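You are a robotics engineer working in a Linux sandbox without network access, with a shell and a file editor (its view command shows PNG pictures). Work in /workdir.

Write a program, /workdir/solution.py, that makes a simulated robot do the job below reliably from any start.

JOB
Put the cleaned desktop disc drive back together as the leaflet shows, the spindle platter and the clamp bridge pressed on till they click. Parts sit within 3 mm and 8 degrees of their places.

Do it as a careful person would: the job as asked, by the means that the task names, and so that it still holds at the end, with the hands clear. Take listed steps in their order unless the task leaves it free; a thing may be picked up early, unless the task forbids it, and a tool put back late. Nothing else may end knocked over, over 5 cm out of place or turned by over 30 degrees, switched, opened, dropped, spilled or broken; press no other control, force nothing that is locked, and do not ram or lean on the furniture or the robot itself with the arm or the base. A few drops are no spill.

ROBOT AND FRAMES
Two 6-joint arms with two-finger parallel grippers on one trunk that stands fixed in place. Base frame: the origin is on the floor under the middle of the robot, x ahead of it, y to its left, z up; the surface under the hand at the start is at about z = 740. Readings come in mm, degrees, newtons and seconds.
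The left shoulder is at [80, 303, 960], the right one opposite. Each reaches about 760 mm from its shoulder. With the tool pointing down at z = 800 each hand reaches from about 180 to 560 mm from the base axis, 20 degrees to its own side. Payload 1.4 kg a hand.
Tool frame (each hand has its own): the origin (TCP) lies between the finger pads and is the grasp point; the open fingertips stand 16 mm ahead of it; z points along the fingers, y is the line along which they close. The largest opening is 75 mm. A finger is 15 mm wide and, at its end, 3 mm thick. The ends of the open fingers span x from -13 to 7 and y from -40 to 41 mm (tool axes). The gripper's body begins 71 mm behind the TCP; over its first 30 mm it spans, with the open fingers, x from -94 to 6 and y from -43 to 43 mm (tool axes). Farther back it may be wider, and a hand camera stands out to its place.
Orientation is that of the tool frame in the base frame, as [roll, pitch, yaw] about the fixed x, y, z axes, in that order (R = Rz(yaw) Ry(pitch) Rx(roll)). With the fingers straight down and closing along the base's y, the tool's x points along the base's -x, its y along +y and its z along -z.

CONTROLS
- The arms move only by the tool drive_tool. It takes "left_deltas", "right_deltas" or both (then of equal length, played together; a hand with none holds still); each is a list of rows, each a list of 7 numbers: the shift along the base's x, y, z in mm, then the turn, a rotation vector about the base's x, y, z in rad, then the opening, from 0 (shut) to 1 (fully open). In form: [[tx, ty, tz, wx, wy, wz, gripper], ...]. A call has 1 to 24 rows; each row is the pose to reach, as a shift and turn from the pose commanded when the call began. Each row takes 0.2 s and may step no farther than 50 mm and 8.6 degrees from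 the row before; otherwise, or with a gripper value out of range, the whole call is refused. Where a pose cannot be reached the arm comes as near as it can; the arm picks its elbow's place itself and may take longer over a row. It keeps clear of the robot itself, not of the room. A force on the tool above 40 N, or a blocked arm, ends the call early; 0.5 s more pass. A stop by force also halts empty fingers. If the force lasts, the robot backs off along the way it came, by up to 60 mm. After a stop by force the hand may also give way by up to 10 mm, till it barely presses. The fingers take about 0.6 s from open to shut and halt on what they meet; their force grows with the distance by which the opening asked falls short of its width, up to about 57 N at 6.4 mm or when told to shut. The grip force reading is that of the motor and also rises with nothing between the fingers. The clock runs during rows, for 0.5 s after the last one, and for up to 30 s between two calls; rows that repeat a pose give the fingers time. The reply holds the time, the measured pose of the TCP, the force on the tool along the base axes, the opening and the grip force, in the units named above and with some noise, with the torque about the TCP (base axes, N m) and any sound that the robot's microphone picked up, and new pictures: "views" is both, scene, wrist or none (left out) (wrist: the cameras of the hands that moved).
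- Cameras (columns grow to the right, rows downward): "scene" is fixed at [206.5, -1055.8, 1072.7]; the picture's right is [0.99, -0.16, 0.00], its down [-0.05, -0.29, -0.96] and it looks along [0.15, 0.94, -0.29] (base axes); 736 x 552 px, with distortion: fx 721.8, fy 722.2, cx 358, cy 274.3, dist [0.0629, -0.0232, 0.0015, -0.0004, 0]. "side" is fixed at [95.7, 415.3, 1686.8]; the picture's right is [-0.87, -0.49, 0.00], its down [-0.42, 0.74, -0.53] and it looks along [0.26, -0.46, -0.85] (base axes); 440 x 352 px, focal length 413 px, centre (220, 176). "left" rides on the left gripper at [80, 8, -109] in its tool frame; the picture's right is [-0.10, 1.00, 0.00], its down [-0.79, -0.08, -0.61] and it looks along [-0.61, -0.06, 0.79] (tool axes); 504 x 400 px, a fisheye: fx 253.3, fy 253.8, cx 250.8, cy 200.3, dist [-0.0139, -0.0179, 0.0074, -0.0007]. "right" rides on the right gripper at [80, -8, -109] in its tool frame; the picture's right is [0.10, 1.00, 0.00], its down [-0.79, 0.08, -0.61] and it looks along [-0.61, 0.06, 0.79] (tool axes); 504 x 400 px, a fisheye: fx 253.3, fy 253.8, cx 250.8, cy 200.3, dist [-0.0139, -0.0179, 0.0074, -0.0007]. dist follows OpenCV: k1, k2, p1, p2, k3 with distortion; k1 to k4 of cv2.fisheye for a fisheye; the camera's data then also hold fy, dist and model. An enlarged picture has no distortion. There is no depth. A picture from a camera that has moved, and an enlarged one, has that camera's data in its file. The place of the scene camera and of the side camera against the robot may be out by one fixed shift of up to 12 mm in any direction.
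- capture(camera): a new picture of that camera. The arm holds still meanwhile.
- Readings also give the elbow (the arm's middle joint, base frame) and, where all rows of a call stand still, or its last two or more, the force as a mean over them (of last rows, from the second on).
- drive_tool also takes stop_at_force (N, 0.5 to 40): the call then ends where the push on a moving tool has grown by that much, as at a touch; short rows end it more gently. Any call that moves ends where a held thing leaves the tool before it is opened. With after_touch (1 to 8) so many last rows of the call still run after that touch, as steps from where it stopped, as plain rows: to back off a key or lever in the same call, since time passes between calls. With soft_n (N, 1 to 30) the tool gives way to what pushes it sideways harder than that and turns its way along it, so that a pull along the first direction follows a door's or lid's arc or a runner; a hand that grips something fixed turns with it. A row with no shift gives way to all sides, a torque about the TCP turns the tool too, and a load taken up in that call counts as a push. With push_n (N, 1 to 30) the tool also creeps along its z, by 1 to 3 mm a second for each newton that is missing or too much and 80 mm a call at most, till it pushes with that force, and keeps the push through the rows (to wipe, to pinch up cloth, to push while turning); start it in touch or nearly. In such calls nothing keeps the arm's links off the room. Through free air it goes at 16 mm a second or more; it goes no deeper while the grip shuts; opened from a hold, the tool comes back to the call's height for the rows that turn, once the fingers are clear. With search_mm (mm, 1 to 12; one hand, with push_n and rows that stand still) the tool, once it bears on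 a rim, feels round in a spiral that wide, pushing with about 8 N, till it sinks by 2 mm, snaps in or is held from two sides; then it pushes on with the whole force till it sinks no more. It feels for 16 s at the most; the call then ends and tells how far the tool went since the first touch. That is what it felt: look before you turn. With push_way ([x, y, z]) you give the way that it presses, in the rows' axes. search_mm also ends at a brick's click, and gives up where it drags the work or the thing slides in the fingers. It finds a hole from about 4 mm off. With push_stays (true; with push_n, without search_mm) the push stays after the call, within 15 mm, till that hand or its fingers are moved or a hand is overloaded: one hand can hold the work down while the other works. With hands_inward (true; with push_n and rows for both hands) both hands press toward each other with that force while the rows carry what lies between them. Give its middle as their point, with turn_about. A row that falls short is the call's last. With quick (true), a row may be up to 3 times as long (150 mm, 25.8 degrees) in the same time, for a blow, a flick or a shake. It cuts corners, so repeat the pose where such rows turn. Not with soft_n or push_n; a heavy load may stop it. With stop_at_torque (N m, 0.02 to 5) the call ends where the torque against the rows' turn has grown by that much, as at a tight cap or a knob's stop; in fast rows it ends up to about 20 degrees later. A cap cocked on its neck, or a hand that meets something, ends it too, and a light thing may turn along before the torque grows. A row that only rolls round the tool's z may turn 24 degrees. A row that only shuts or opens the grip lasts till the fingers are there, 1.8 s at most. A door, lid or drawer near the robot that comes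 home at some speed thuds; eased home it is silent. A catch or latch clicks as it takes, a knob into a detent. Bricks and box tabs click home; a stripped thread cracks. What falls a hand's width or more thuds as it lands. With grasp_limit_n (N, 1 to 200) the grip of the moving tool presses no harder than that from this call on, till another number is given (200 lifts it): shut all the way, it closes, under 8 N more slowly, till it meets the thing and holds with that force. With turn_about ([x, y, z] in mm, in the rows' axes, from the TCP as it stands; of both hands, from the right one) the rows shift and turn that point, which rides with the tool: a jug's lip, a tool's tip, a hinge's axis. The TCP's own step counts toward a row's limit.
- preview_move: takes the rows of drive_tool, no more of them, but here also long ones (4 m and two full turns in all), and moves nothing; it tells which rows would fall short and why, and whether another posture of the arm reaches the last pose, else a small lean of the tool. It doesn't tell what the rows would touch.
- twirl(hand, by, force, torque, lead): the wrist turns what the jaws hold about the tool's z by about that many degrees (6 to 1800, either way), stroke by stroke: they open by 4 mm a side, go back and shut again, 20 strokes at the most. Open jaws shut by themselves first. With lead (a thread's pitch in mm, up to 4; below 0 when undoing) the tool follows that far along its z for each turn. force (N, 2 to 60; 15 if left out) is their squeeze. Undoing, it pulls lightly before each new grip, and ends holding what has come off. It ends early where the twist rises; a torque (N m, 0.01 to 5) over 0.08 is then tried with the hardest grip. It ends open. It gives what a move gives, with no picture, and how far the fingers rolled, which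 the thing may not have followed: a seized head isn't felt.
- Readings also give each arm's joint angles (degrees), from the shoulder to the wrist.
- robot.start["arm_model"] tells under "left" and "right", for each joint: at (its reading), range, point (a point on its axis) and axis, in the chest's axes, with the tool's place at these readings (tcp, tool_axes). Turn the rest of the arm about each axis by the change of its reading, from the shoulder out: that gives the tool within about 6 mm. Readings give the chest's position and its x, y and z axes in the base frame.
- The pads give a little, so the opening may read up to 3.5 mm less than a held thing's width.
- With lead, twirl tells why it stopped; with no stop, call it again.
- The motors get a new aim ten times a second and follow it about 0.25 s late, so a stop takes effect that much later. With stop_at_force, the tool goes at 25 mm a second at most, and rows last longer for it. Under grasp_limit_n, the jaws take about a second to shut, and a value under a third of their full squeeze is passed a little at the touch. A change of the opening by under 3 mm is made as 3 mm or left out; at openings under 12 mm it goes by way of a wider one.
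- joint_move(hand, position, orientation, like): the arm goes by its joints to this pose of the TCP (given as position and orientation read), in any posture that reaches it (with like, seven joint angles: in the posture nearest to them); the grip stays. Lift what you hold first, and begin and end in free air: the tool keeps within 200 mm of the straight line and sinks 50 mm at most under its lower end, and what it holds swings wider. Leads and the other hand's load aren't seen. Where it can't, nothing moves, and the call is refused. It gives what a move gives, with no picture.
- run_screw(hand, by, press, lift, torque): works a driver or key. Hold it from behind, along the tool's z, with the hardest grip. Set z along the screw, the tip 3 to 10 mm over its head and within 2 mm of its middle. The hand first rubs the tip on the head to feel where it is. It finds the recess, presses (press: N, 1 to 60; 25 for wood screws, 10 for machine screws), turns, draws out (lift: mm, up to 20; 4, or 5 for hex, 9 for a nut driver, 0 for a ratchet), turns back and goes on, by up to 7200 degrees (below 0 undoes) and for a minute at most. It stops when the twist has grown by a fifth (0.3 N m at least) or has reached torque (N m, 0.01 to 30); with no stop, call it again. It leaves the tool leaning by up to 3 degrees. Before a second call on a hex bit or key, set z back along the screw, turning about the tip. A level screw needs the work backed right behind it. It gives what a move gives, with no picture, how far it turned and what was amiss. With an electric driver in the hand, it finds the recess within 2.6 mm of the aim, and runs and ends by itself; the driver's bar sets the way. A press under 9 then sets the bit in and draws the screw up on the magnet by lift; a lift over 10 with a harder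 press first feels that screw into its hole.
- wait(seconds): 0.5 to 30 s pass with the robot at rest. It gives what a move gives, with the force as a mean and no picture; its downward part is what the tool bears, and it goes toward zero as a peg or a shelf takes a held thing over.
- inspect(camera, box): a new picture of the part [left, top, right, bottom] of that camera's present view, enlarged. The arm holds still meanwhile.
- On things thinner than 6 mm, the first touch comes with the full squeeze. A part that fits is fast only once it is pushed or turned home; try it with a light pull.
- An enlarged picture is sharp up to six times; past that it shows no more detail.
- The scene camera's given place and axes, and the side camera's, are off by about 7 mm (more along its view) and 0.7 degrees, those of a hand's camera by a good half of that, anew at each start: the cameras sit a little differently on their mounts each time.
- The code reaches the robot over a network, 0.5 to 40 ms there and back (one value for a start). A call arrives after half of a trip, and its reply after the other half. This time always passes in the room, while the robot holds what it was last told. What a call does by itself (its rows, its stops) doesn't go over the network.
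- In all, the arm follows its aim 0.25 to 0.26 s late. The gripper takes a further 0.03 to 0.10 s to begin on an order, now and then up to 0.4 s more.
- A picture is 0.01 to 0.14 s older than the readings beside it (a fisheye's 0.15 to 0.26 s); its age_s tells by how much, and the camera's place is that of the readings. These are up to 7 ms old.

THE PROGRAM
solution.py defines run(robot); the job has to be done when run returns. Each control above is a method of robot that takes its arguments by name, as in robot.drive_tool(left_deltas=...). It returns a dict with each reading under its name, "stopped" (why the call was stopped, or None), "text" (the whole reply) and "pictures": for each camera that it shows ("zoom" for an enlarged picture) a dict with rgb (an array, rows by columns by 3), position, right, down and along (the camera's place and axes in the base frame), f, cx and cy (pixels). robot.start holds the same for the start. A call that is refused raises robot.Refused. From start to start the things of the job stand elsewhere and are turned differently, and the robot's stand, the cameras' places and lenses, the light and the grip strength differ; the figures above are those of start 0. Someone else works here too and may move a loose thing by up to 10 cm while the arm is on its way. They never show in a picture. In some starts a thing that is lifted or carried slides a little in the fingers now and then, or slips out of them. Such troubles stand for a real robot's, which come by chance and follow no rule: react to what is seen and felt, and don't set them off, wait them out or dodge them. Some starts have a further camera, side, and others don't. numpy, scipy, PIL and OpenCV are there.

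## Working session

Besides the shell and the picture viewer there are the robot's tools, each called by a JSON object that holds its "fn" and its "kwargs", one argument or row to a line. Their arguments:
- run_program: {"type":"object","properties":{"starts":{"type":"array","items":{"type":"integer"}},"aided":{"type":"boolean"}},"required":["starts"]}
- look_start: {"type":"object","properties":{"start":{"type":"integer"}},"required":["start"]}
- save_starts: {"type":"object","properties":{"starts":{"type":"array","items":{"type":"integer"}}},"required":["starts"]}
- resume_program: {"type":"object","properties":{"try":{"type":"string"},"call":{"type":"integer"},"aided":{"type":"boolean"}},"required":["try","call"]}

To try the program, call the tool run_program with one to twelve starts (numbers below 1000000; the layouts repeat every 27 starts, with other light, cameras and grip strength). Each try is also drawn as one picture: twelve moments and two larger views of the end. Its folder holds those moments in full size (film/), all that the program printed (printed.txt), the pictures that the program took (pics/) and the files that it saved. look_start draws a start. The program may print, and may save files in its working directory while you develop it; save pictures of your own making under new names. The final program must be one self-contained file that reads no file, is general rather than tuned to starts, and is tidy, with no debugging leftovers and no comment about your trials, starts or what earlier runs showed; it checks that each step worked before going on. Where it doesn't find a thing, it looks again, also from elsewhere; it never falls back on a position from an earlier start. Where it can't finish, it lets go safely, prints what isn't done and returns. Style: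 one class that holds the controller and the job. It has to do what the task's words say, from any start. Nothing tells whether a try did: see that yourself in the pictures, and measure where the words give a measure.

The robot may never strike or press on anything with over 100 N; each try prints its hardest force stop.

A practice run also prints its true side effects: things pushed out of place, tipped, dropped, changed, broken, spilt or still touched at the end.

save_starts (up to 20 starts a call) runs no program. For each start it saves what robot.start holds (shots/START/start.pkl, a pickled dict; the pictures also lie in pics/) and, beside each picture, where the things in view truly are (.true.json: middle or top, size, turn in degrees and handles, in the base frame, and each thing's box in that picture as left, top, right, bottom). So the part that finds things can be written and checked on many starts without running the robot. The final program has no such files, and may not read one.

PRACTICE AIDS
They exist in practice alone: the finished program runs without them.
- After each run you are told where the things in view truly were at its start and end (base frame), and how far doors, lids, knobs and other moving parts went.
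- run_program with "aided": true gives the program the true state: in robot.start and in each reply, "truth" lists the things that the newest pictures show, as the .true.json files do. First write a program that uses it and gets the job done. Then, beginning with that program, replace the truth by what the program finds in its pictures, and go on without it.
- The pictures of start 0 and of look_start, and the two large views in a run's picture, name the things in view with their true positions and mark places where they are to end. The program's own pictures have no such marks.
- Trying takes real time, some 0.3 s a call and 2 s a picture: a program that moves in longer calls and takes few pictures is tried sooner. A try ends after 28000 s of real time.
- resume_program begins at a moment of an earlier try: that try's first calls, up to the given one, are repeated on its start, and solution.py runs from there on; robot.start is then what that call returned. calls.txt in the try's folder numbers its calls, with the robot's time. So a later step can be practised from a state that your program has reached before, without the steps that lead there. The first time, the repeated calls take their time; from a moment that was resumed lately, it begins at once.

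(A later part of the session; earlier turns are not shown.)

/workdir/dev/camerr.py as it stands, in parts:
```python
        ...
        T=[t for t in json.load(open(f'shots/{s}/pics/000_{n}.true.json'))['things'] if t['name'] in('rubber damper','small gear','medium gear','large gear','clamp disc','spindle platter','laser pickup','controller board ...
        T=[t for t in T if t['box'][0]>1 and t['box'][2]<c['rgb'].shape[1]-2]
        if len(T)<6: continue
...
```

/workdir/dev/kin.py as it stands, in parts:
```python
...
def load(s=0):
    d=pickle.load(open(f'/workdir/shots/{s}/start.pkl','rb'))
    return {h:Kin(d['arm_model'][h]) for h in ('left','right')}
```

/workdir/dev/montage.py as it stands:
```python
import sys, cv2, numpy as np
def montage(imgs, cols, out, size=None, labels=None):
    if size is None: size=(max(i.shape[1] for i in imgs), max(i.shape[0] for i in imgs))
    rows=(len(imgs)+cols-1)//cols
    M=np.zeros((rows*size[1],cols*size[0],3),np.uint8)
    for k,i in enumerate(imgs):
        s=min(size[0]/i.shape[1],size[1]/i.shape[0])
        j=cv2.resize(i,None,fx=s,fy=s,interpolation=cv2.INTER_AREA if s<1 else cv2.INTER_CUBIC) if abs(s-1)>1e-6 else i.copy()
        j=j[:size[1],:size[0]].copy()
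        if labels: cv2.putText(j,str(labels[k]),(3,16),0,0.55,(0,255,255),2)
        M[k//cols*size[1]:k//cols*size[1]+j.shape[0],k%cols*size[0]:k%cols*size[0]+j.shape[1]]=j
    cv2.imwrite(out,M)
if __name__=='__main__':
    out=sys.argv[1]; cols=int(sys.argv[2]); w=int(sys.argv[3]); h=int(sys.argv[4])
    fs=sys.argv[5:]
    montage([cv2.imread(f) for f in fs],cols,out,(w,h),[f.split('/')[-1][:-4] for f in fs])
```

```bash
cd /workdir; sed -i "s/if t\['box'\]\[0\]>1/if 'box' in t and t['box'][0]>1/" dev/camerr.py; python3 dev/camerr.py; python3 - <<'E'
import pickle, sys, numpy as np, cv2
sys.path.insert(0,'dev')
from montage import montage
ims=[]
for s in range(9,27):
    d=pickle.load(open(f'shots/{s}/start.pkl','rb'))
    ims.append(d['pictures']['scene']['rgb'][...,::-1].copy())
montage(ims,4,'view/a.png',(500,375),list(range(9,27)))
E
```

```text
0: scene rot[0.1 0.1 0.2] t[14.5 11.2  4.9] rms1.1 | right rot[0.4 0.2 0.1] t[ 3.3 -0.1 -6.7] rms1.3 | 
1: scene rot[-0.7  0.8 -0.5] t[  1.9  10.  -13.8] rms0.4 | right rot[ 0.4 -1.7 -0.9] t[-7.6  0.3  5.8] rms0.5 | 
2: scene rot[-1.1  0.4 -0.3] t[13.5 11.4  8.7] rms0.9 | right rot[-1.4 -1.2  1.9] t[-3.6  1.  -6.7] rms0.7 | left rot[ 1.7 -0.4 -1.6] t[ 3.2  5.8 -2.5] rms0.9 | 
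3: scene rot[-0.2 -1.  -0.5] t[ 2.3 10.9 -4.8] rms0.8 | right rot[-0.6  2.6  0.3] t[ 5.4 -6.2 10.2] rms1.8 | left rot[-0.9  0.  -7. ] t[-4.  13.3  4. ] rms0.4 | 
4: scene rot[-1.   0.5 -0.5] t[ 4.3 -0.9 -4.6] rms0.5 | left rot[ 1.4 -0.8 -1. ] t[-3.6 -6.8 -4. ] rms0.4 | 
5: scene rot[-1.3  1.  -0.1] t[15.7 14.9 14.2] rms0.8 | right rot[ 1.6 -1.9  1.1] t[-12.5   0.3   3.2] rms2.6 | left rot[-0.2  0.5  2.7] t[8. 1. 5.] rms0.4 | 
6: scene rot[-0.7  0.1 -0.7] t[ 5.3 27.4  9.4] rms0.8 | right rot[-0.8 -2.8 -2.8] t[-8.5  8.1 -2.1] rms0.6 | left rot[-3.   3.7  1.9] t[ 7.3 -8.2 -1.6] rms0.3 | 
7: scene rot[-0.2  0.5  0.4] t[ -2.  -10.8   8.4] rms1.2 | right rot[ 0.8 -2.1 -1.5] t[-11.9   3.6  -1.9] rms0.6 | left rot[ 3.   0.3 -2.1] t[-2.8  3.6 -0.1] rms0.7 | 
8: scene rot[-0.7  0.1 -0.1] t[ 2.3  0.3 13.4] rms0.6 | right rot[-1.  -0.2 -1.3] t[ 1.9  6.4 13.9] rms0.7 | left rot[ 0.4  0.2 -2.2] t[1.4 5.  1.2] rms0.6 | 
9: scene rot[-0.7 -0.7 -0.2] t[-23.8   1.5  -2.9] rms0.6 | right rot[-1.1 -3.8  1.2] t[-13.8   1.9  -3.8] rms0.3 | 
10: scene rot[ 0.5  0.  -0.3] t[  1.5 -24.3  10.6] rms0.4 | right rot[-1.5  0.3  1.1] t[-2.   3.6  3.4] rms0.5 | left rot[ 2.   1.9 -0.3] t[ 5.8 -1.  10.1] rms0.5 | 
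11: scene rot[ 0.3  0.3 -0.3] t[1.  6.8 5.9] rms0.8 | right rot[-1.3 -3.5 -1.5] t[-9.1 -2.5 -4.9] rms0.5 | left rot[0.6 3.6 2.8] t[4.1 6.  6.7] rms0.8 | 
27: scene rot[-0.9 -1.   0.5] t[-3.5 -4.4  6.8] rms0.8 | right rot[ 0.6 -0.5 -0.5] t[ 2.4  5.8 -0.7] rms0.6 | left rot[ 3.8 -2.2 -3.2] t[-5.8 -1.2  2.9] rms2.2 | 
28: scene rot[ 0.4  0.5 -0.1] t[ 8.3 -7.3  3. ] rms0.6 | right rot[ 0.9 -1.2 -0.8] t[ 8.5  0.7 -8.3] rms0.6 | 
```

View /workdir/view/a.png

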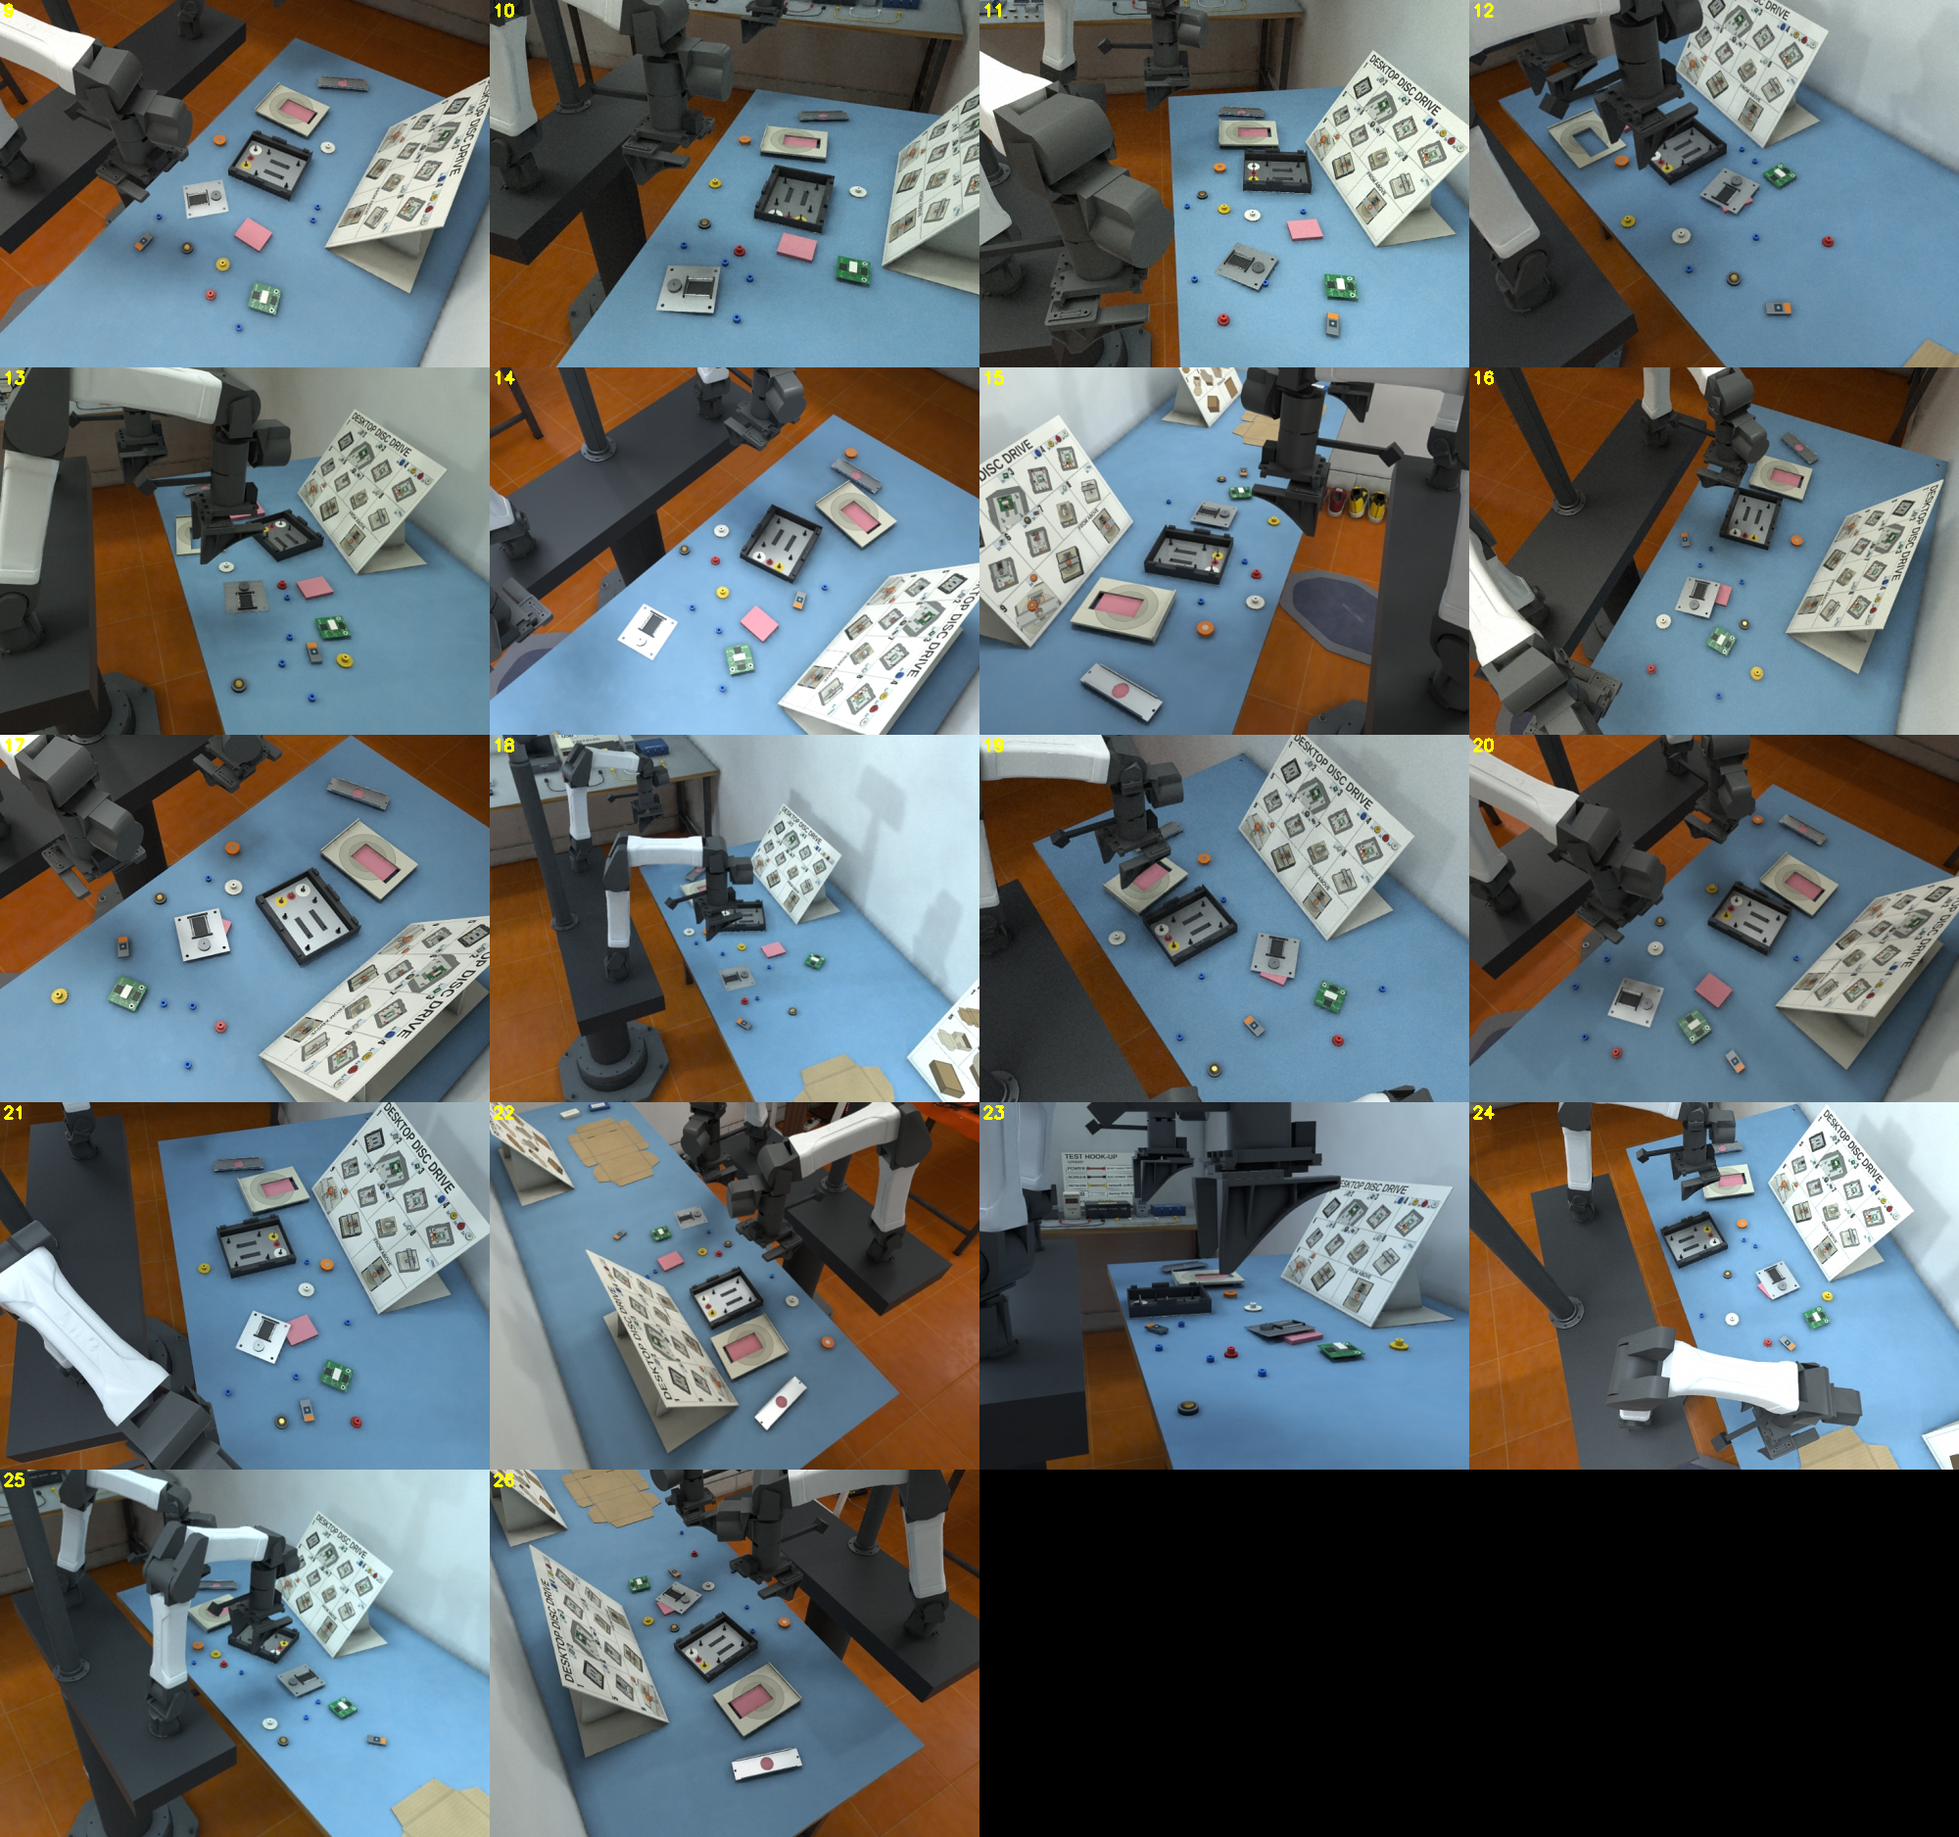

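```bash
cd /workdir
cat > solution.py <<'E'
import numpy as np, time, pickle
from scipy.spatial.transform import Rotation as Rot
np.set_printoptions(precision=2,suppress=True,linewidth=170)
def run(robot):
    print(robot.start['truth'][:2])
    last=robot.start
    def pose(r): return np.array(r['right_position']),Rot.from_euler('xyz',r['right_orientation'],degrees=True)
    p0,R0=pose(last); cmd=np.zeros(3)
    log=[]
    def go(d,n=1,w=(0,0,0),hold=0,tag='',**k):
        nonlocal last,cmd
        rows=[list(np.array(d)*(i+1)/n)+list(np.array(w)*(i+1)/n)+[1] for i in range(n)]
        rows+= [rows[-1]]*hold
        t=time.time()
        r=robot.drive_tool(right_deltas=rows,**k)
        cmd=cmd+d
        p,R=pose(r)
        print(tag,np.array(d),'moved',p-pose(last)[0],'err',p-p0-cmd,'rot',np.degrees((R*R0.inv()).as_rotvec()),'F',r['right_wrist_force'],'q',np.array(r['right_joint angles'])[[0,1,3,4,5,6]],r['stopped'] or '')
        last=r; return r
    r=go([0,0,0]); print(r['text'], r.keys())
    go([80,60,-120],6)
    go([0,0,0],hold=4)
    for ax in range(3):
        for s in (1,-1):
            for i in range(6):
                d=np.zeros(3); d[ax]=s*1.5
                go(d)
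    go([0,0,0],hold=10)
    for ax in range(3):
        for s in (1,-1):
            d=np.zeros(3); d[ax]=s*30
            go(d,3,tag='big')
E
```

```text
(no output)
```

{"fn": "run_program", "kwargs": {
  "starts": [0],
  "aided": true
}}

```text
start 0: the program ran to its end; ended at 40 s after 46 calls; force stops 0; side effects: none; picture: runs/005_start0/film.png
truly, at the start (base frame, mm): drive chassis middle [431.0, -151.0, 762.0], turned 79.0 degrees; controller board middle [616.0, -402.0, 753.0], turned -82.0 degrees; rubber damper middle [494.0, -271.0, 744.0], turned 115.0 degrees; rubber damper middle [366.0, -303.0, 744.0], turned 124.0 degrees; rubber damper middle [464.0, -381.0, 744.0], turned 77.0 degrees; rubber damper middle [500.0, -430.0, 744.0], turned 104.0 degrees; motor deck middle [611.0, -218.0, 754.0], turned -176.0 degrees; laser pickup middle [511.0, -492.0, 745.0], turned 56.0 degrees; large gear middle [365.0, -463.0, 747.0], turned 48.0 degrees; small gear middle [335.0, -559.0, 747.0], turned 113.0 degrees; medium gear middle [654.0, -317.0, 747.0], turned 146.0 degrees; disc loader middle [478.0, 84.0, 756.0], turned -70.0 degrees; clamp disc middle [300.0, -9.0, 746.0], turned 24.0 degrees; spindle platter middle [317.0, -280.0, 745.0], turned 51.0 degrees; clamp bridge middle [507.0, 283.0, 753.0], turned -36.0 degrees; antistatic pad middle [507.0, 283.0, 744.0], turned -126.0 degrees
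truly, at the end (base frame, mm): drive chassis middle [431.0, -151.0, 762.0], turned 79.0 degrees; controller board middle [616.0, -402.0, 753.0], turned -82.0 degrees; rubber damper middle [494.0, -271.0, 744.0], turned 115.0 degrees; rubber damper middle [366.0, -303.0, 744.0], turned 124.0 degrees; rubber damper middle [464.0, -381.0, 744.0], turned 77.0 degrees; rubber damper middle [500.0, -430.0, 744.0], turned 104.0 degrees; motor deck middle [611.0, -218.0, 754.0], turned -176.0 degrees; laser pickup middle [511.0, -492.0, 745.0], turned 56.0 degrees; large gear middle [365.0, -463.0, 747.0], turned 48.0 degrees; small gear middle [335.0, -559.0, 747.0], turned 113.0 degrees; medium gear middle [654.0, -317.0, 747.0], turned 146.0 degrees; disc loader middle [478.0, 84.0, 756.0], turned -70.0 degrees; clamp disc middle [300.0, -9.0, 746.0], turned 24.0 degrees; spindle platter middle [317.0, -280.0, 745.0], turned 51.0 degrees; clamp bridge middle [507.0, 283.0, 753.0], turned -36.0 degrees; antistatic pad middle [553.0, -284.0, 745.0], turned -89.0 degrees
.1  0.4 -0.1] F [0.0, -0.7, -0.5] q [ 5.2 29.9 99.2 51.2 89.6  5. ] 
 [0.  0.  1.5] moved [0.6 0.3 1.5] err [-0.5  1.7 -2.6] rot [ 0.1  0.4 -0.1] F [0.5, -0.1, -1.2] q [ 5.2 29.8 98.9 51.5 89.6  5. ] 
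 [0.  0.  1.5] moved [ 0.2 -0.7  1.2] err [-0.3  1.  -2.9] rot [ 0.1  0.2 -0.1] F [1.4, 0.1, -1.3] q [ 5.1 29.6 99.  51.4 89.6  4.9] 
 [0.  0.  1.5] moved [-0.9  0.8  1.7] err [-1.2  1.8 -2.7] rot [ 0.1  0.5 -0. ] F [-0.3, -0.1, -1.8] q [ 5.3 29.5 98.7 52.  89.6  4.9] 
 [0.  0.  1.5] moved [ 0.5 -0.7  1.5] err [-0.7  1.1 -2.7] rot [ 0.1  0.3 -0.1] F [0.6, 0.0, -0.8] q [ 5.2 29.2 98.7 52.2 89.6  4.9] 
 [0.  0.  1.5] moved [ 0.1  0.  -0.1] err [-0.6  1.1 -4.3] rot [ 0.1  0.3 -0.1] F [0.3, 0.3, -0.7] q [ 5.2 29.2 98.7 52.1 89.6  4.9] 
 [ 0.   0.  -1.5] moved [ 0.2  0.4 -0.1] err [-0.4  1.5 -2.9] rot [0.1 0.2 0. ] F [-0.3, -0.1, -0.7] q [ 5.2 29.3 98.7 52.1 89.6  4.9] 
 [ 0.   0.  -1.5] moved [ 0.1 -0.3 -0.1] err [-0.3  1.2 -1.5] rot [ 0.1  0.2 -0.1] F [-0.5, 0.7, 0.2] q [ 5.2 29.3 98.7 52.  89.6  4.9] 
 [ 0.   0.  -1.5] moved [0.  0.  0.1] err [-0.3  1.2  0.1] rot [ 0.1  0.2 -0.1] F [0.6, 0.1, -0.3] q [ 5.2 29.3 98.7 52.  89.6  4.9] 
 [ 0.   0.  -1.5] moved [ 0.3 -0.1 -1.4] err [0.  1.1 0.2] rot [ 0.1  0.  -0.1] F [0.3, 0.6, 0.7] q [ 5.2 29.3 99.  51.6 89.6  4.9] 
 [ 0.   0.  -1.5] moved [ 0.5  0.  -0.2] err [0.5 1.1 1.5] rot [ 0.1 -0.1 -0.1] F [-0.9, -0.8, -0.1] q [ 5.2 29.3 99.  51.4 89.6  4.9] 
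 [ 0.   0.  -1.5] moved [ 0.7 -0.5 -0.9] err [1.2 0.6 2.1] rot [ 0.2 -0.3 -0.1] F [-0.6, 0.2, 0.9] q [ 5.1 29.4 99.1 51.1 89.6  4.7] 
 [0 0 0] moved [-0.2  0.1  0.1] err [1.  0.7 2.2] rot [ 0.1 -0.2 -0.1] F [0.4, 0.4, 0.3] q [ 5.1 29.4 99.1 51.1 89.6  4.8] 
big [30.  0.  0.] moved [29.7  0.8 -0.9] err [0.7 1.5 1.3] rot [ 0.2 -0.4 -0.1] F [-2.2, -1.4, -1.3] q [ 4.9 35.3 89.8 54.4 89.6  4.5] 
big [-30.   0.   0.] moved [-31.   -0.6  -2.6] err [-0.3  0.9 -1.3] rot [0.1 0.4 0.1] F [1.8, 0.5, 0.1] q [ 5.2 29.9 99.1 51.1 89.6  4.7] 
big [ 0. 30.  0.] moved [-1.9 29.5  1.4] err [-2.2  0.4  0.1] rot [0.2 0.1 0.1] F [1.0, -0.5, 0.3] q [ 9.6 30.  98.7 51.2 89.6  9.1] 
big [  0. -30.   0.] moved [ -0.1 -28.3  -2.9] err [-2.3  2.1 -2.8] rot [ 0.1  0.5 -0.1] F [0.5, 0.4, 0.7] q [ 5.3 29.9 99.6 50.8 89.6  5. ] 
big [ 0.  0. 30.] moved [ 0.3 -0.1 28.8] err [-2.  2. -4.] rot [ 0.1  0.5 -0.1] F [-2.7, -0.1, -0.4] q [ 5.3 27.5 96.2 56.5 89.6  5. ] 
big [  0.   0. -30.] moved [  2.7  -0.6 -23.8] err [0.7 1.4 2.2] rot [ 0.1 -0.2 -0.1] F [-0.8, 0.0, 1.0] q [ 5.2 29.3 99.2 51.  89.6  4.9]
```

```bash
cd /workdir; head -c 6500 runs/005_start0/printed.txt | cut -c1-400
```

```text
[{'name': 'drive chassis', 'centre': [431.0, -151.0, 762.0], 'size': [146.0, 170.0, 44.0], 'yaw': 79.0, 'tilt': 0, 'foot_top_z': [740.0, 784.0]}, {'name': 'controller board', 'centre': [616.0, -402.0, 753.0], 'size': [54.0, 60.0, 8.0], 'yaw': -82.0, 'tilt': 0, 'foot_top_z': [749.0, 757.0]}]
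 [0 0 0] moved [0.2 0.3 0. ] err [0.2 0.3 0. ] rot [-0.   0.   0.1] F [-0.9, -0.3, -0.3] q [ -5.    5.8 102.5  71.5  89.7  -5.5] 
t: 0.8
left_position: [315.1, 347.7, 955.6]
left_orientation: [179.2, -0.2, -179.9]
left_wrist_force: [-0.2, -0.3, 0.3]
left_mean force: [-0.05, -0.21, -0.15]
left_ft_torque: [-0.02, -0.05, -0.01]
left_grip_width: 75.0
left_grasp_force: 0.1
left_joint angles: [-8.6, 7.1, 0.0, 102.6, 70.4, 90.8, -8.6]
left_elbow: [112.0, 308.2, 1222.0]
right_position: [314.2, -325.7, 962.0]
right_orientation: [179.7, 0.2, -179.5]
right_wrist_force: [-0.9, -0.3, -0.3]
right_mean force: [-0.05, 0.08, 0.16]
right_ft_torque: [-0.01, 0.01, -0.01]
right_grip_width: 75.0
right_grasp_force: 0.0
right_joint angles: [-5.0, 5.8, 0.0, 102.5, 71.5, 89.7, -5.5]
right_elbow: [106.9, -304.0, 1222.9]
right joints allow a turn about the tool's z of: [130.0, -120.0]
chest position: [0.1, -0.1, 960.1]
chest axes: [[1.0, 0.0, 0.0], [0.0, 1.0, 0.0], [0.0, 0.0, 1.0]] dict_keys(['stopped', 'text', 't', 'left_position', 'left_orientation', 'left_wrist_force', 'left_mean force', 'left_ft_torque', 'left_grip_width', 'left_grasp_force', 'left_joint angles', 'left_elbow', 'right_position', 'right_orientation', 'right_wrist_force', 'right_mean force', 'right_ft_torque', 'right_grip_width', 'right_grasp_f
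 [  80   60 -120] moved [  77.8   56.5 -118.4] err [-2.  -3.2  1.6] rot [0.1 0.1 0.1] F [-2.6, 0.5, 0.3] q [ 4.5 29.  99.8 51.  89.6  4.1] 
 [0 0 0] moved [-0.1 -0.1  0.2] err [-2.1 -3.3  1.8] rot [0.1 0.1 0.1] F [-1.6, 0.9, -0.3] q [ 4.5 29.  99.8 51.1 89.6  4. ] 
 [1.5 0.  0. ] moved [ 2.7  0.5 -0.3] err [-0.9 -2.8  1.5] rot [0.1 0.  0.1] F [-2.6, -0.6, -0.9] q [ 4.6 29.5 99.1 51.2 89.6  4.1] 
 [1.5 0.  0. ] moved [ 2.3  0.3 -0.3] err [-0.1 -2.5  1.2] rot [ 0.1 -0.2  0.1] F [-0.7, 0.2, -0.3] q [ 4.6 29.8 98.6 51.2 89.6  4.1] 
 [1.5 0.  0. ] moved [ 1.3  0.5 -0.3] err [-0.3 -2.   0.9] rot [ 0.2 -0.2  0.1] F [-1.9, -0.2, 0.4] q [ 4.7 30.1 98.3 51.1 89.6  4.1] 
 [1.5 0.  0. ] moved [ 1.7  1.  -0.6] err [-0.1 -1.   0.3] rot [ 0.2 -0.3  0.1] F [-0.8, -0.2, 0.5] q [ 4.8 30.4 97.8 51.2 89.6  4.3] 
 [1.5 0.  0. ] moved [2.3 0.3 1.1] err [ 0.7 -0.7  1.4] rot [ 0.2 -0.3  0.1] F [-0.4, 0.4, -0.6] q [ 4.8 30.7 97.1 51.6 89.6  4.3] 
 [1.5 0.  0. ] moved [ 1.1  0.1 -0.3] err [ 0.3 -0.6  1.1] rot [ 0.2 -0.4  0.1] F [-1.5, -1.0, -0.5] q [ 4.8 31.  96.8 51.7 89.6  4.3] 
 [-1.5  0.   0. ] moved [-0.2 -0.1  0.3] err [ 1.6 -0.7  1.4] rot [ 0.2 -0.3  0.1] F [-0.2, -0.4, 0.0] q [ 4.8 30.9 96.8 51.7 89.6  4.3] 
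 [-1.5  0.   0. ] moved [-1.8  0.3 -1.1] err [ 1.3 -0.4  0.3] rot [ 0.1 -0.1  0.1] F [1.4, -0.1, 0.0] q [ 4.8 30.9 97.2 51.6 89.6  4.3] 
 [-1.5  0.   0. ] moved [-2.5 -0.5 -0.5] err [ 0.3 -0.9 -0.2] rot [0.1 0.2 0.1] F [1.3, -0.6, -0.4] q [ 4.8 30.7 97.6 51.7 89.6  4.3] 
 [-1.5  0.   0. ] moved [-1.6 -0.3 -0.7] err [ 0.2 -1.2 -0.9] rot [0.1 0.4 0.1] F [0.2, 0.1, -0.5] q [ 4.8 30.6 98.  51.6 89.6  4.3] 
 [-1.5  0.   0. ] moved [-1.7  0.5 -0.6] err [ 0.  -0.7 -1.5] rot [0.1 0.5 0.1] F [1.5, 0.0, 0.0] q [ 4.9 30.4 98.5 51.3 89.6  4.4] 
 [-1.5  0.   0. ] moved [-2.   0.3 -0.9] err [-0.5 -0.4 -2.4] rot [0.1 0.4 0.1] F [2.7, 0.1, 0.2] q [ 4.9 30.1 99.2 50.9 89.6  4.4] 
 [0.  1.5 0. ] moved [-0.5  1.   0.3] err [-1.  -0.9 -2.1] rot [0.1 0.5 0.1] F [0.8, -0.3, 0.1] q [ 5.1 30.  99.3 50.9 89.6  4.6] 
 [0.  1.5 0. ] moved [-0.2  1.4 -0.2] err [-1.2 -1.  -2.3] rot [0.1 0.5 0.1] F [0.6, -1.1, -1.4] q [ 5.3 30.  99.3 50.9 89.6  4.9] 
 [0.  1.5 0. ] moved [-0.1  0.5  0. ] err [-1.3 -2.  -2.3] rot [0.1 0.5 0.1] F [0.1, 0.3, -0.4] q [ 5.4 30.  99.3 50.9 89.6  4.9] 
 [0.  1.5 0. ] moved [-0.2  2.   0.2] err [-1.5 -1.5 -2.1] rot [0.1 0.5 0.1] F [1.6, -0.6, -0.9] q [ 5.7 30.  99.3 50.9 89.6  5.2] 
 [0.  1.5 0. ] moved [0.  1.9 0.1] err [-1.5 -1.1 -2. ] rot [0.1 0.5 0.1] F [0.8, -1.2, 0.5] q [ 6.  30.  99.3 50.9 89.6  5.5] 
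 [0.  1.5 0. ] moved [-0.3  1.3 -0.4] err [-1.8 -1.3 -2.4] rot [0.1 0.6 0.1] F [-1.2, -0.2, -0.9] q [ 6.2 30.1 99.3 51.  89.6  5.7] 
 [ 0.  -1.5  0. ] moved [ 0.3 -0.1  0.1] err [-1.5  0.1 -2.3] rot [0.1 0.5 0.1] F [-0.3, -0.5, -0.3] q [ 6.2 30.  99.3 51.  89.6  5.7] 
 [ 0.  -1.5  0. ] moved [ 0.1 -1.1  0.5] err [-1.4  0.5 -1.8] rot [ 0.1  0.4 -0. ] F [0.7, 0.1, 0.1] q [ 6.  29.9 99.3 50.9 89.6  5.6] 
 [ 0.  -1.5  0. ] moved [ 0.2 -0.6  0. ] err [-1.2  1.4 -1.8] rot [ 0.1  0.4 -0.1] F [1.3, 0.5, 0.5] q [ 5.9 29.9 99.3 50.9 89.6  5.6] 
 [ 0.  -1.5  0. ] moved [-0.3 -0.8  0. ] err [-1.5  2.1 -1.8] rot [ 0.1  0.4 -0.1] F [-0.3, 0.6, -0.4] q [ 5.8 29.9 99.3 50.9 89.6  5.5] 
 [ 0.  -1.5  0. ] moved [ 0.5 -1.6  0. ] err [-1.   2.  -1.8] rot [ 0.1  0.4 -0.1] F [0.4, 0.8, -0.6] q [ 5.5 29.9 99.3 50.9 89.6  5.2] 
 [ 0.  -1.5  0. ] moved [-0.1 -2.1  0.1] err [-1.1  1.4 -1.7] rot [ 0.1  0.4 -0.1] F [-0.5, -0.7, 0.0] q [ 5.2 29.9 99.3 50.9 89.6  4.9] 
 [0.  0.  1.5] moved [0.  0.  0.6] err [-1.1  1.4 -2.6] rot [ 0.1  0.4 -0.1] F [0.0, -0.7, -0.5] q [ 5.2 29.9 99.2 51.2 89.6  5. ] 
 [0.  0.  1.5] moved [0.6 0.3 1.5] err [-0.5  1.7 -2.6] rot [ 0.1  0.4 -0.1] F [0.5, -0.1, -1.2] q [ 5.2 29.8 98.9 51.5 89.6  5. ] 
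 [0.  0.  1.5] moved [ 0.2 -0.7  1.2] err [-0.3  1.  -2.9] rot [ 0.1  0.2 -0.1] F [1.4, 0.1, -1.3] q [ 5.1 29.6 99.  51.4 89.6  4.9] 
 [0.  0.  1.5] moved [-0.9  0.8  1.7] err [-1.2  1.8 -2.7] rot [ 0.1  0.5 -0. ] F [-0.3, -0.1, -1.8] q [ 5.3 29.5 98.7 52.  89.6  4.9] 
 [0.  0.  1.5] moved [ 0.5 -0.7  1.5] err [-0.7  1.1 -2.7] rot [ 0.1  0.3 -0.1] F [0.6, 0.0, -0.8] q [ 5.2 29.2 98.7 52.2 89.6  4.9] 
 [0.  0.  1.5] moved [ 0.1  0.  -0.1] err [-0.6  1.1 -4.3] rot [ 0.1  0.3 -0.1] F [0.3, 0.3, -0.7] q [ 5.2 29.2 98.7 52.1 89.6  4.9] 
 [ 0.   0.  -1.5] moved [ 0.2  0.4 -0.1] err [-0.4  1.5 -2.9] rot [0.1 0.2 0. ] F [-0.3, -0.1, -0.7] q [ 5.2 29.3 98.7 52.1 89.6  4.9] 
 [ 0.   0.  -1.5] moved [ 0.1 -0.3 -0.1] err [-0.3  1.2 -1.5] rot [ 0.1  0.2 -0.1] F [-0.5, 0.7, 0.2] q [ 5.2 29.3 98.7 52.  89.6  4.9] 
 [ 0.   0.  -1.5] moved [0.  0.  0.1] err [-0.3  1.2  0.1] rot [ 0.1  0.2 -0.1] F [0.6, 0.1, -0.3] q [ 5.2 29.3 98.7 52.  89.6  4.9] 
 [ 0.   0.  -1.5] moved [ 0.3 -0.1 -1.4] err [0.  1.1 0
```

```bash
cd /workdir
cat > dev/base.py <<'E'
import numpy as np, time, pickle, cv2
from scipy.spatial.transform import Rotation as Rot
np.set_printoptions(precision=2,suppress=True,linewidth=170)
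def rv(v): return Rot.from_rotvec(v).as_matrix()
def Rz(d): return rv([0,0,np.radians(d)])
def Ry(d): return rv([0,np.radians(d),0])
DOWN=np.diag([-1.,1,-1])
def toolR(yaw,tilt): return Rz(yaw)@Ry(-tilt)@DOWN
def proj(c,P):
    X=(np.atleast_2d(P)-c['position'])@np.c_[c['right'],c['down'],c['along']]
    x=X[:,0]/X[:,2];y=X[:,1]/X[:,2]
    if c.get('model')=='fisheye':
        r=np.hypot(X[:,0],X[:,1])+1e-9;th=np.arctan2(r,X[:,2]);k=c['dist']
        d=th*(1+k[0]*th**2+k[1]*th**4+k[2]*th**6+k[3]*th**8)
        x=X[:,0]/r*d;y=X[:,1]/r*d
    elif c.get('model')=='radial':
        k=c['dist'];r2=x*x+y*y;g=1+k[0]*r2+k[1]*r2*r2
        x,y=x*g+2*k[2]*x*y+k[3]*(r2+2*x*x),y*g+k[2]*(r2+2*y*y)+2*k[3]*x*y
    return np.c_[c['f']*x+c['cx'],c.get('fy',c['f'])*y+c['cy']]
class B:
    def __init__(s,robot):
        s.r=robot; s.last=robot.start; s.g={h:s.last[h+'_grip_width']/75 for h in('left','right')}
        s.g={h:min(1,v) for h,v in s.g.items()}
    def pose(s,h): return np.array(s.last[h+'_position']),Rot.from_euler('xyz',s.last[h+'_orientation'],degrees=True).as_matrix()
    def move(s,h,p,R=None,g=None,step=30,hold=0,**k):
        p0,R0=s.pose(h)
        if g is not None: s.g[h]=g
        d=np.array(p)-p0; w=np.zeros(3) if R is None else Rot.from_matrix(R@R0.T).as_rotvec()
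        n=int(max(1,np.ceil(np.linalg.norm(d)/step),np.ceil(np.degrees(np.linalg.norm(w))/8)))
        while n>0:
            m=min(n,24-hold)
            rows=[list(d*(i+1)/n)+list(w*(i+1)/n)+[s.g[h]] for i in range(m)]
            rows+=[rows[-1]]*hold
            s.last=s.r.drive_tool(**{h+'_deltas':rows},**k)
            if s.last['stopped']: print('STOP',s.last['stopped']); break
            d=d*(n-m)/n; w=w*(n-m)/n; n-=m
        return s.last
    def cam(s,h):
        c=dict(s.r.start['pictures'][h]); p,R=s.pose(h); sg=1 if h=='left' else -1
        c['position']=p+R@[80,8*sg,-109]
        c['right']=R@[-.1*sg,.995,0]; c['down']=R@[-.788,-.079*sg,-.611]; c['along']=R@[-.608,-.061*sg,.792]
        return c
    def zoom(s,h,X,rad):
        c=s.cam(h); u=proj(c,np.array(X))[0]; r=c['f']*rad/np.linalg.norm(X-c['position'])
        box=[max(0,u[0]-r*1.26),max(0,u[1]-r),min(504,u[0]+r*1.26),min(400,u[1]+r)]
        return s.r.inspect(camera=h,box=[int(b) for b in box])['pictures']['zoom']
E
cat dev/base.py > solution.py; cat >> solution.py <<'E'
def run(robot):
    b=B(robot); T=robot.start['truth']
    for box in ([0,0,504,400],[100,60,400,300],[150,0,350,100],[220,170,280,230],[150,150,350,200]):
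        r=robot.inspect(camera='right',box=box); p=r['pictures']['zoom']; print(box,r['text'][-200:],{k:(v.shape if k=='rgb' else v) for k,v in p.items()})
    out=[]
    for h,sg in (('right',-1),('left',1)):
        done=set()
        for t in T:
            if 'size' not in t or 'pad' in t['name'] or 'box' in t['name']: continue
            X=np.array(t['centre']); d=X[:2]-[60,300*sg]; r=np.hypot(*d); az=np.degrees(np.arctan2(d[1],d[0]))
            ro=np.hypot(X[0]-60,X[1]+300*sg)
            if r>600 or t['name'] in done or (ro<r and 'chassis' not in t['name']): continue
            done.add(t['name'])
            big=max(t['size'][:2])
            D=200 if big<70 else 290
            for dy in ((-60,0,60) if big<160 else (-75,-40,0,40,75)):
                for tilt in (-15,0,10,20):
                    R=toolR(az+dy,tilt); cam=X-D*(R@[-.608,0,.792])
                    up=0 if big<70 else 14
                    R=toolR(az+dy,tilt+up); p=cam-R@[80,8*sg,-109]
                    if np.hypot(*(p-240*R[:,2]-[60,300*sg,0])[:2])<470: break
                else: continue
                if p[2]<815: p[2]=815
                p0,_=b.pose(h)
                if np.linalg.norm(p-p0)>120: b.move(h,[p0[0],p0[1],max(p0[2],860)])
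                b.move(h,p,R,hold=2)
                z=b.zoom(h,X,big*.55+16)
                out.append(dict(name=t['name'],hand=h,truth=t,pic=z,pose=b.pose(h),q=b.last[h+'_joint angles']))
        b.move(h,[280,330*sg,930],toolR(0,0))
    pickle.dump(out,open('views.pkl','wb'))
E
```

```text
(no output)
```

{"fn": "run_program", "kwargs": {
  "starts": [26,16],
  "aided": true
}}

```text
start 26: the program ran to its end; ended at 137 s after 103 calls; force stops 0; side effects: none; picture: runs/006_start26/film.png
truly, at the start (base frame, mm): drive chassis middle [461.0, 25.0, 762.0], turned 100.0 degrees; controller board middle [538.0, -316.0, 753.0], turned -99.0 degrees; rubber damper middle [259.0, -220.0, 744.0], turned -137.0 degrees; rubber damper middle [343.0, 24.0, 744.0], turned 94.0 degrees; rubber damper middle [307.0, -63.0, 744.0], turned -99.0 degrees; rubber damper middle [306.0, -488.0, 744.0], turned -45.0 degrees; motor deck middle [461.0, -198.0, 758.0], turned -156.0 degrees; laser pickup middle [422.0, -310.0, 745.0], turned 94.0 degrees; large gear middle [359.0, -201.0, 747.0], turned -87.0 degrees; small gear middle [323.0, -360.0, 747.0], turned 41.0 degrees; medium gear middle [576.0, -162.0, 747.0], turned 106.0 degrees; disc loader middle [456.0, 215.0, 756.0], turned -87.0 degrees; clamp disc middle [251.0, 47.0, 746.0], turned 107.0 degrees; spindle platter middle [524.0, -100.0, 745.0], turned -144.0 degrees; clamp bridge middle [526.0, 359.0, 753.0], turned -18.0 degrees; antistatic pad middle [493.0, -185.0, 745.0], turned -90.0 degrees
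truly, at the end (base frame, mm): drive chassis middle [461.0, 25.0, 762.0], turned 100.0 degrees; controller board middle [538.0, -316.0, 753.0], turned -99.0 degrees; rubber damper middle [259.0, -220.0, 744.0], turned -137.0 degrees; rubber damper middle [343.0, 24.0, 744.0], turned 94.0 degrees; rubber damper middle [307.0, -63.0, 744.0], turned -99.0 degrees; rubber damper middle [306.0, -488.0, 744.0], turned -45.0 degrees; motor deck middle [461.0, -198.0, 758.0], turned -156.0 degrees; laser pickup middle [422.0, -310.0, 745.0], turned 94.0 degrees; large gear middle [359.0, -201.0, 747.0], turned -87.0 degrees; small gear middle [323.0, -360.0, 747.0], turned 41.0 degrees; medium gear middle [576.0, -162.0, 747.0], turned 106.0 degrees; disc loader middle [456.0, 215.0, 756.0], turned -87.0 degrees; clamp disc middle [251.0, 47.0, 746.0], turned 107.0 degrees; spindle platter middle [524.0, -100.0, 745.0], turned -144.0 degrees; clamp bridge middle [526.0, 359.0, 753.0], turned -18.0 degrees; antistatic pad middle [460.0, 215.0, 747.0], turned -87.0 degrees
[0, 0, 504, 400] 0.46 times; it has an f, cx and cy of its own {'position': array([ 260.7, -207.8, 1070.6]), 'right': array([-0.1,  1. ,  0. ]), 'down': array([0.79, 0.07, 0.61]), 'along': array([ 0.61,  0.06, -0.79]), 'f': 117.5, 'cx': 251.8, 'cy': 251.8, 'age_s': 0.204, 'rgb': (504, 504, 3)}
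[100, 60, 400, 300] 1.26 times; it has an f, cx and cy of its own {'position': array([ 260.8, -207.8, 1070.6]), 'right': array([-0.1,  1. ,  0. ]), 'down': array([0.79, 0.07, 0.61]), 'along': array([ 0.61,  0.06, -0.79]), 'f': 319.8, 'cx': 253.7, 'cy': 292.1, 'age_s': 0.211, 'rgb': (504, 504, 3)}
[150, 0, 350, 100] 1.77 times; it has an f, cx and cy of its own {'position': array([ 260.8, -207.8, 1070.6]), 'right': array([-0.1,  1. ,  0. ]), 'down': array([0.79, 0.07, 0.61]), 'along': array([ 0.61,  0.06, -0.79]), 'f': 447.1, 'cx': 254.3, 'cy': 597.6, 'age_s': 0.228, 'rgb': (504, 504, 3)}
[220, 170, 280, 230] 7.42 times; it has an f, cx and cy of its own {'position': array([ 260.8, -207.8, 1070.6]), 'right': array([-0.1,  1. ,  0. ]), 'down': array([0.79, 0.07, 0.61]), 'along': array([ 0.61,  0.06, -0.79]), 'f': 1880.2, 'cx': 257.7, 'cy': 254.3, 'age_s': 0.201, 'rgb': (504, 504, 3)}
[150, 150, 350, 200] 2.34 times; it has an f, cx and cy of its own {'position': array([ 260.8, -207.8, 1070.6]), 'right': array([-0.1,  1. ,  0. ]), 'down': array([0.79, 0.07, 0.61]), 'along': array([ 0.61,  0.06, -0.79]), 'f': 593.7, 'cx': 254.2, 'cy': 315.5, 'age_s': 0.208, 'rgb': (504, 504, 3)}

start 16: the program ran to its end; ended at 136 s after 101 calls; force stops 0; side effects: none; picture: runs/006_start16/film.png
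truly, at the start (base frame, mm): drive chassis middle [401.0, 225.0, 762.0], turned 6.0 degrees; controller board middle [464.0, -150.0, 753.0], turned -96.0 degrees; rubber damper middle [326.0, 25.0, 744.0], turned -147.0 degrees; rubber damper middle [451.0, 25.0, 744.0], turned -145.0 degrees; rubber damper middle [509.0, -271.0, 744.0], turned -86.0 degrees; rubber damper middle [332.0, 86.0, 744.0], turned 74.0 degrees; motor deck middle [359.0, -65.0, 756.0], turned 6.0 degrees; laser pickup middle [253.0, 81.0, 745.0], turned 122.0 degrees; large gear middle [308.0, -162.0, 747.0], turned 19.0 degrees; small gear middle [336.0, -281.0, 747.0], turned 146.0 degrees; medium gear middle [573.0, -187.0, 747.0], turned 22.0 degrees; disc loader middle [430.0, 408.0, 756.0], turned -87.0 degrees; clamp disc middle [546.0, 209.0, 746.0], turned -105.0 degrees; spindle platter middle [501.0, -84.0, 745.0], turned -171.0 degrees; clamp bridge middle [443.0, 556.0, 753.0], turned -30.0 degrees; flat return box left lid wing middle [311.0, -547.0, 741.0], turned to 0.0 degrees (shut 90.0, open 0.0)
truly, at the end (base frame, mm): drive chassis middle [401.0, 225.0, 762.0], turned 6.0 degrees; controller board middle [464.0, -150.0, 753.0], turned -96.0 degrees; rubber damper middle [326.0, 25.0, 744.0], turned -147.0 degrees; rubber damper middle [451.0, 25.0, 744.0], turned -145.0 degrees; rubber damper middle [509.0, -271.0, 744.0], turned -86.0 degrees; rubber damper middle [332.0, 86.0, 744.0], turned 74.0 degrees; motor deck middle [359.0, -65.0, 756.0], turned 6.0 degrees; laser pickup middle [253.0, 81.0, 745.0], turned 122.0 degrees; large gear middle [308.0, -162.0, 747.0], turned 19.0 degrees; small gear middle [336.0, -281.0, 747.0], turned 146.0 degrees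; medium gear middle [573.0, -187.0, 747.0], turned 22.0 degrees; disc loader middle [430.0, 408.0, 756.0], turned -87.0 degrees; clamp disc middle [546.0, 209.0, 746.0], turned -105.0 degrees; spindle platter middle [501.0, -84.0, 745.0], turned -171.0 degrees; clamp bridge middle [443.0, 556.0, 753.0], turned -30.0 degrees; antistatic pad middle [434.0, 409.0, 747.0], turned -87.0 degrees
truly, parts that move: flat return box left lid wing turns from 90 (shut) to 0 (open) degrees: 0 at the start, 0 to 0 on the way, 0 at the end; flat return box lid flap turns from 90 (shut) to 0 (open) degrees: 0 at the start, 0 to 0 on the way, 0 at the end
[0, 0, 504, 400] 0.46 times; it has an f, cx and cy of its own {'position': array([ 202.7, -439.9, 1101.6]), 'right': array([-0.09,  1.  , -0.02]), 'down': array([0.78, 0.08, 0.62]), 'along': array([ 0.61,  0.04, -0.79]), 'f': 117.5, 'cx': 251.8, 'cy': 251.8, 'age_s': 0.188, 'rgb': (504, 504, 3)}
[100, 60, 400, 300] 1.26 times; it has an f, cx and cy of its own {'position': array([ 202.7, -439.9, 1101.6]), 'right': array([-0.09,  1.  , -0.02]), 'down': array([0.78, 0.08, 0.62]), 'along': array([ 0.61,  0.04, -0.79]), 'f': 319.8, 'cx': 253.7, 'cy': 292.1, 'age_s': 0.184, 'rgb': (504, 504, 3)}
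[150, 0, 350, 100] 1.77 times; it has an f, cx and cy of its own {'position': array([ 202.7, -439.9, 1101.6]), 'right': array([-0.09,  1.  , -0.02]), 'down': array([0.78, 0.08, 0.62]), 'along': array([ 0.61,  0.04, -0.79]), 'f': 447.1, 'cx': 254.3, 'cy': 597.6, 'age_s': 0.171, 'rgb': (504, 504, 3)}
[220, 170, 280, 230] 7.42 times; it has an f, cx and cy of its own {'position': array([ 202.7, -439.9, 1101.6]), 'right': array([-0.09,  1.  , -0.02]), 'down': array([0.78, 0.08, 0.62]), 'along': array([ 0.61,  0.04, -0.79]), 'f': 1880.2, 'cx': 257.7, 'cy': 254.3, 'age_s': 0.201, 'rgb': (504, 504, 3)}
[150, 150, 350, 200] 2.34 times; it has an f, cx and cy of its own {'position': array([ 202.7, -439.9, 1101.6]), 'right': array([-0.09,  1.  , -0.02]), 'down': array([0.78, 0.08, 0.62]), 'along': array([ 0.61,  0.04, -0.79]), 'f': 593.7, 'cx': 254.2, 'cy': 315.5, 'age_s': 0.187, 'rgb': (504, 504, 3)}
```

```bash
cd /workdir; python3 - <<'E'
import pickle,sys
sys.path.insert(0,'dev')
from montage import montage
V=pickle.load(open('runs/006_start26/views.pkl','rb'))
print([(i,v['name'].split()[-1],v['hand'][0]) for i,v in enumerate(V)])
sel=[i for i,v in enumerate(V) if v['name'] in('drive chassis','controller board','motor deck')]
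montage([V[i]['pic']['rgb'][...,::-1] for i in sel],4,'view/a.png',(504,504),sel)
sel=[i for i,v in enumerate(V) if i not in sel]
montage([V[i]['pic']['rgb'][...,::-1] for i in sel],6,'view/b.png',(330,330),sel)
E
```

```text
[(0, 'chassis', 'r'), (1, 'chassis', 'r'), (2, 'chassis', 'r'), (3, 'board', 'r'), (4, 'board', 'r'), (5, 'board', 'r'), (6, 'damper', 'r'), (7, 'damper', 'r'), (8, 'damper', 'r'), (9, 'deck', 'r'), (10, 'deck', 'r'), (11, 'deck', 'r'), (12, 'pickup', 'r'), (13, 'pickup', 'r'), (14, 'pickup', 'r'), (15, 'gear', 'r'), (16, 'gear', 'r'), (17, 'gear', 'r'), (18, 'gear', 'r'), (19, 'gear', 'r'), (20, 'gear', 'r'), (21, 'gear', 'r'), (22, 'platter', 'r'), (23, 'platter', 'r'), (24, 'platter', 'r'), (25, 'chassis', 'l'), (26, 'chassis', 'l'), (27, 'chassis', 'l'), (28, 'chassis', 'l'), (29, 'damper', 'l'), (30, 'damper', 'l'), (31, 'damper', 'l'), (32, 'loader', 'l'), (33, 'loader', 'l'), (34, 'loader', 'l'), (35, 'loader', 'l'), (36, 'loader', 'l'), (37, 'disc', 'l'), (38, 'disc', 'l'), (39, 'disc', 'l'), (40, 'bridge', 'l'), (41, 'bridge', 'l'), (42, 'bridge', 'l')]
```

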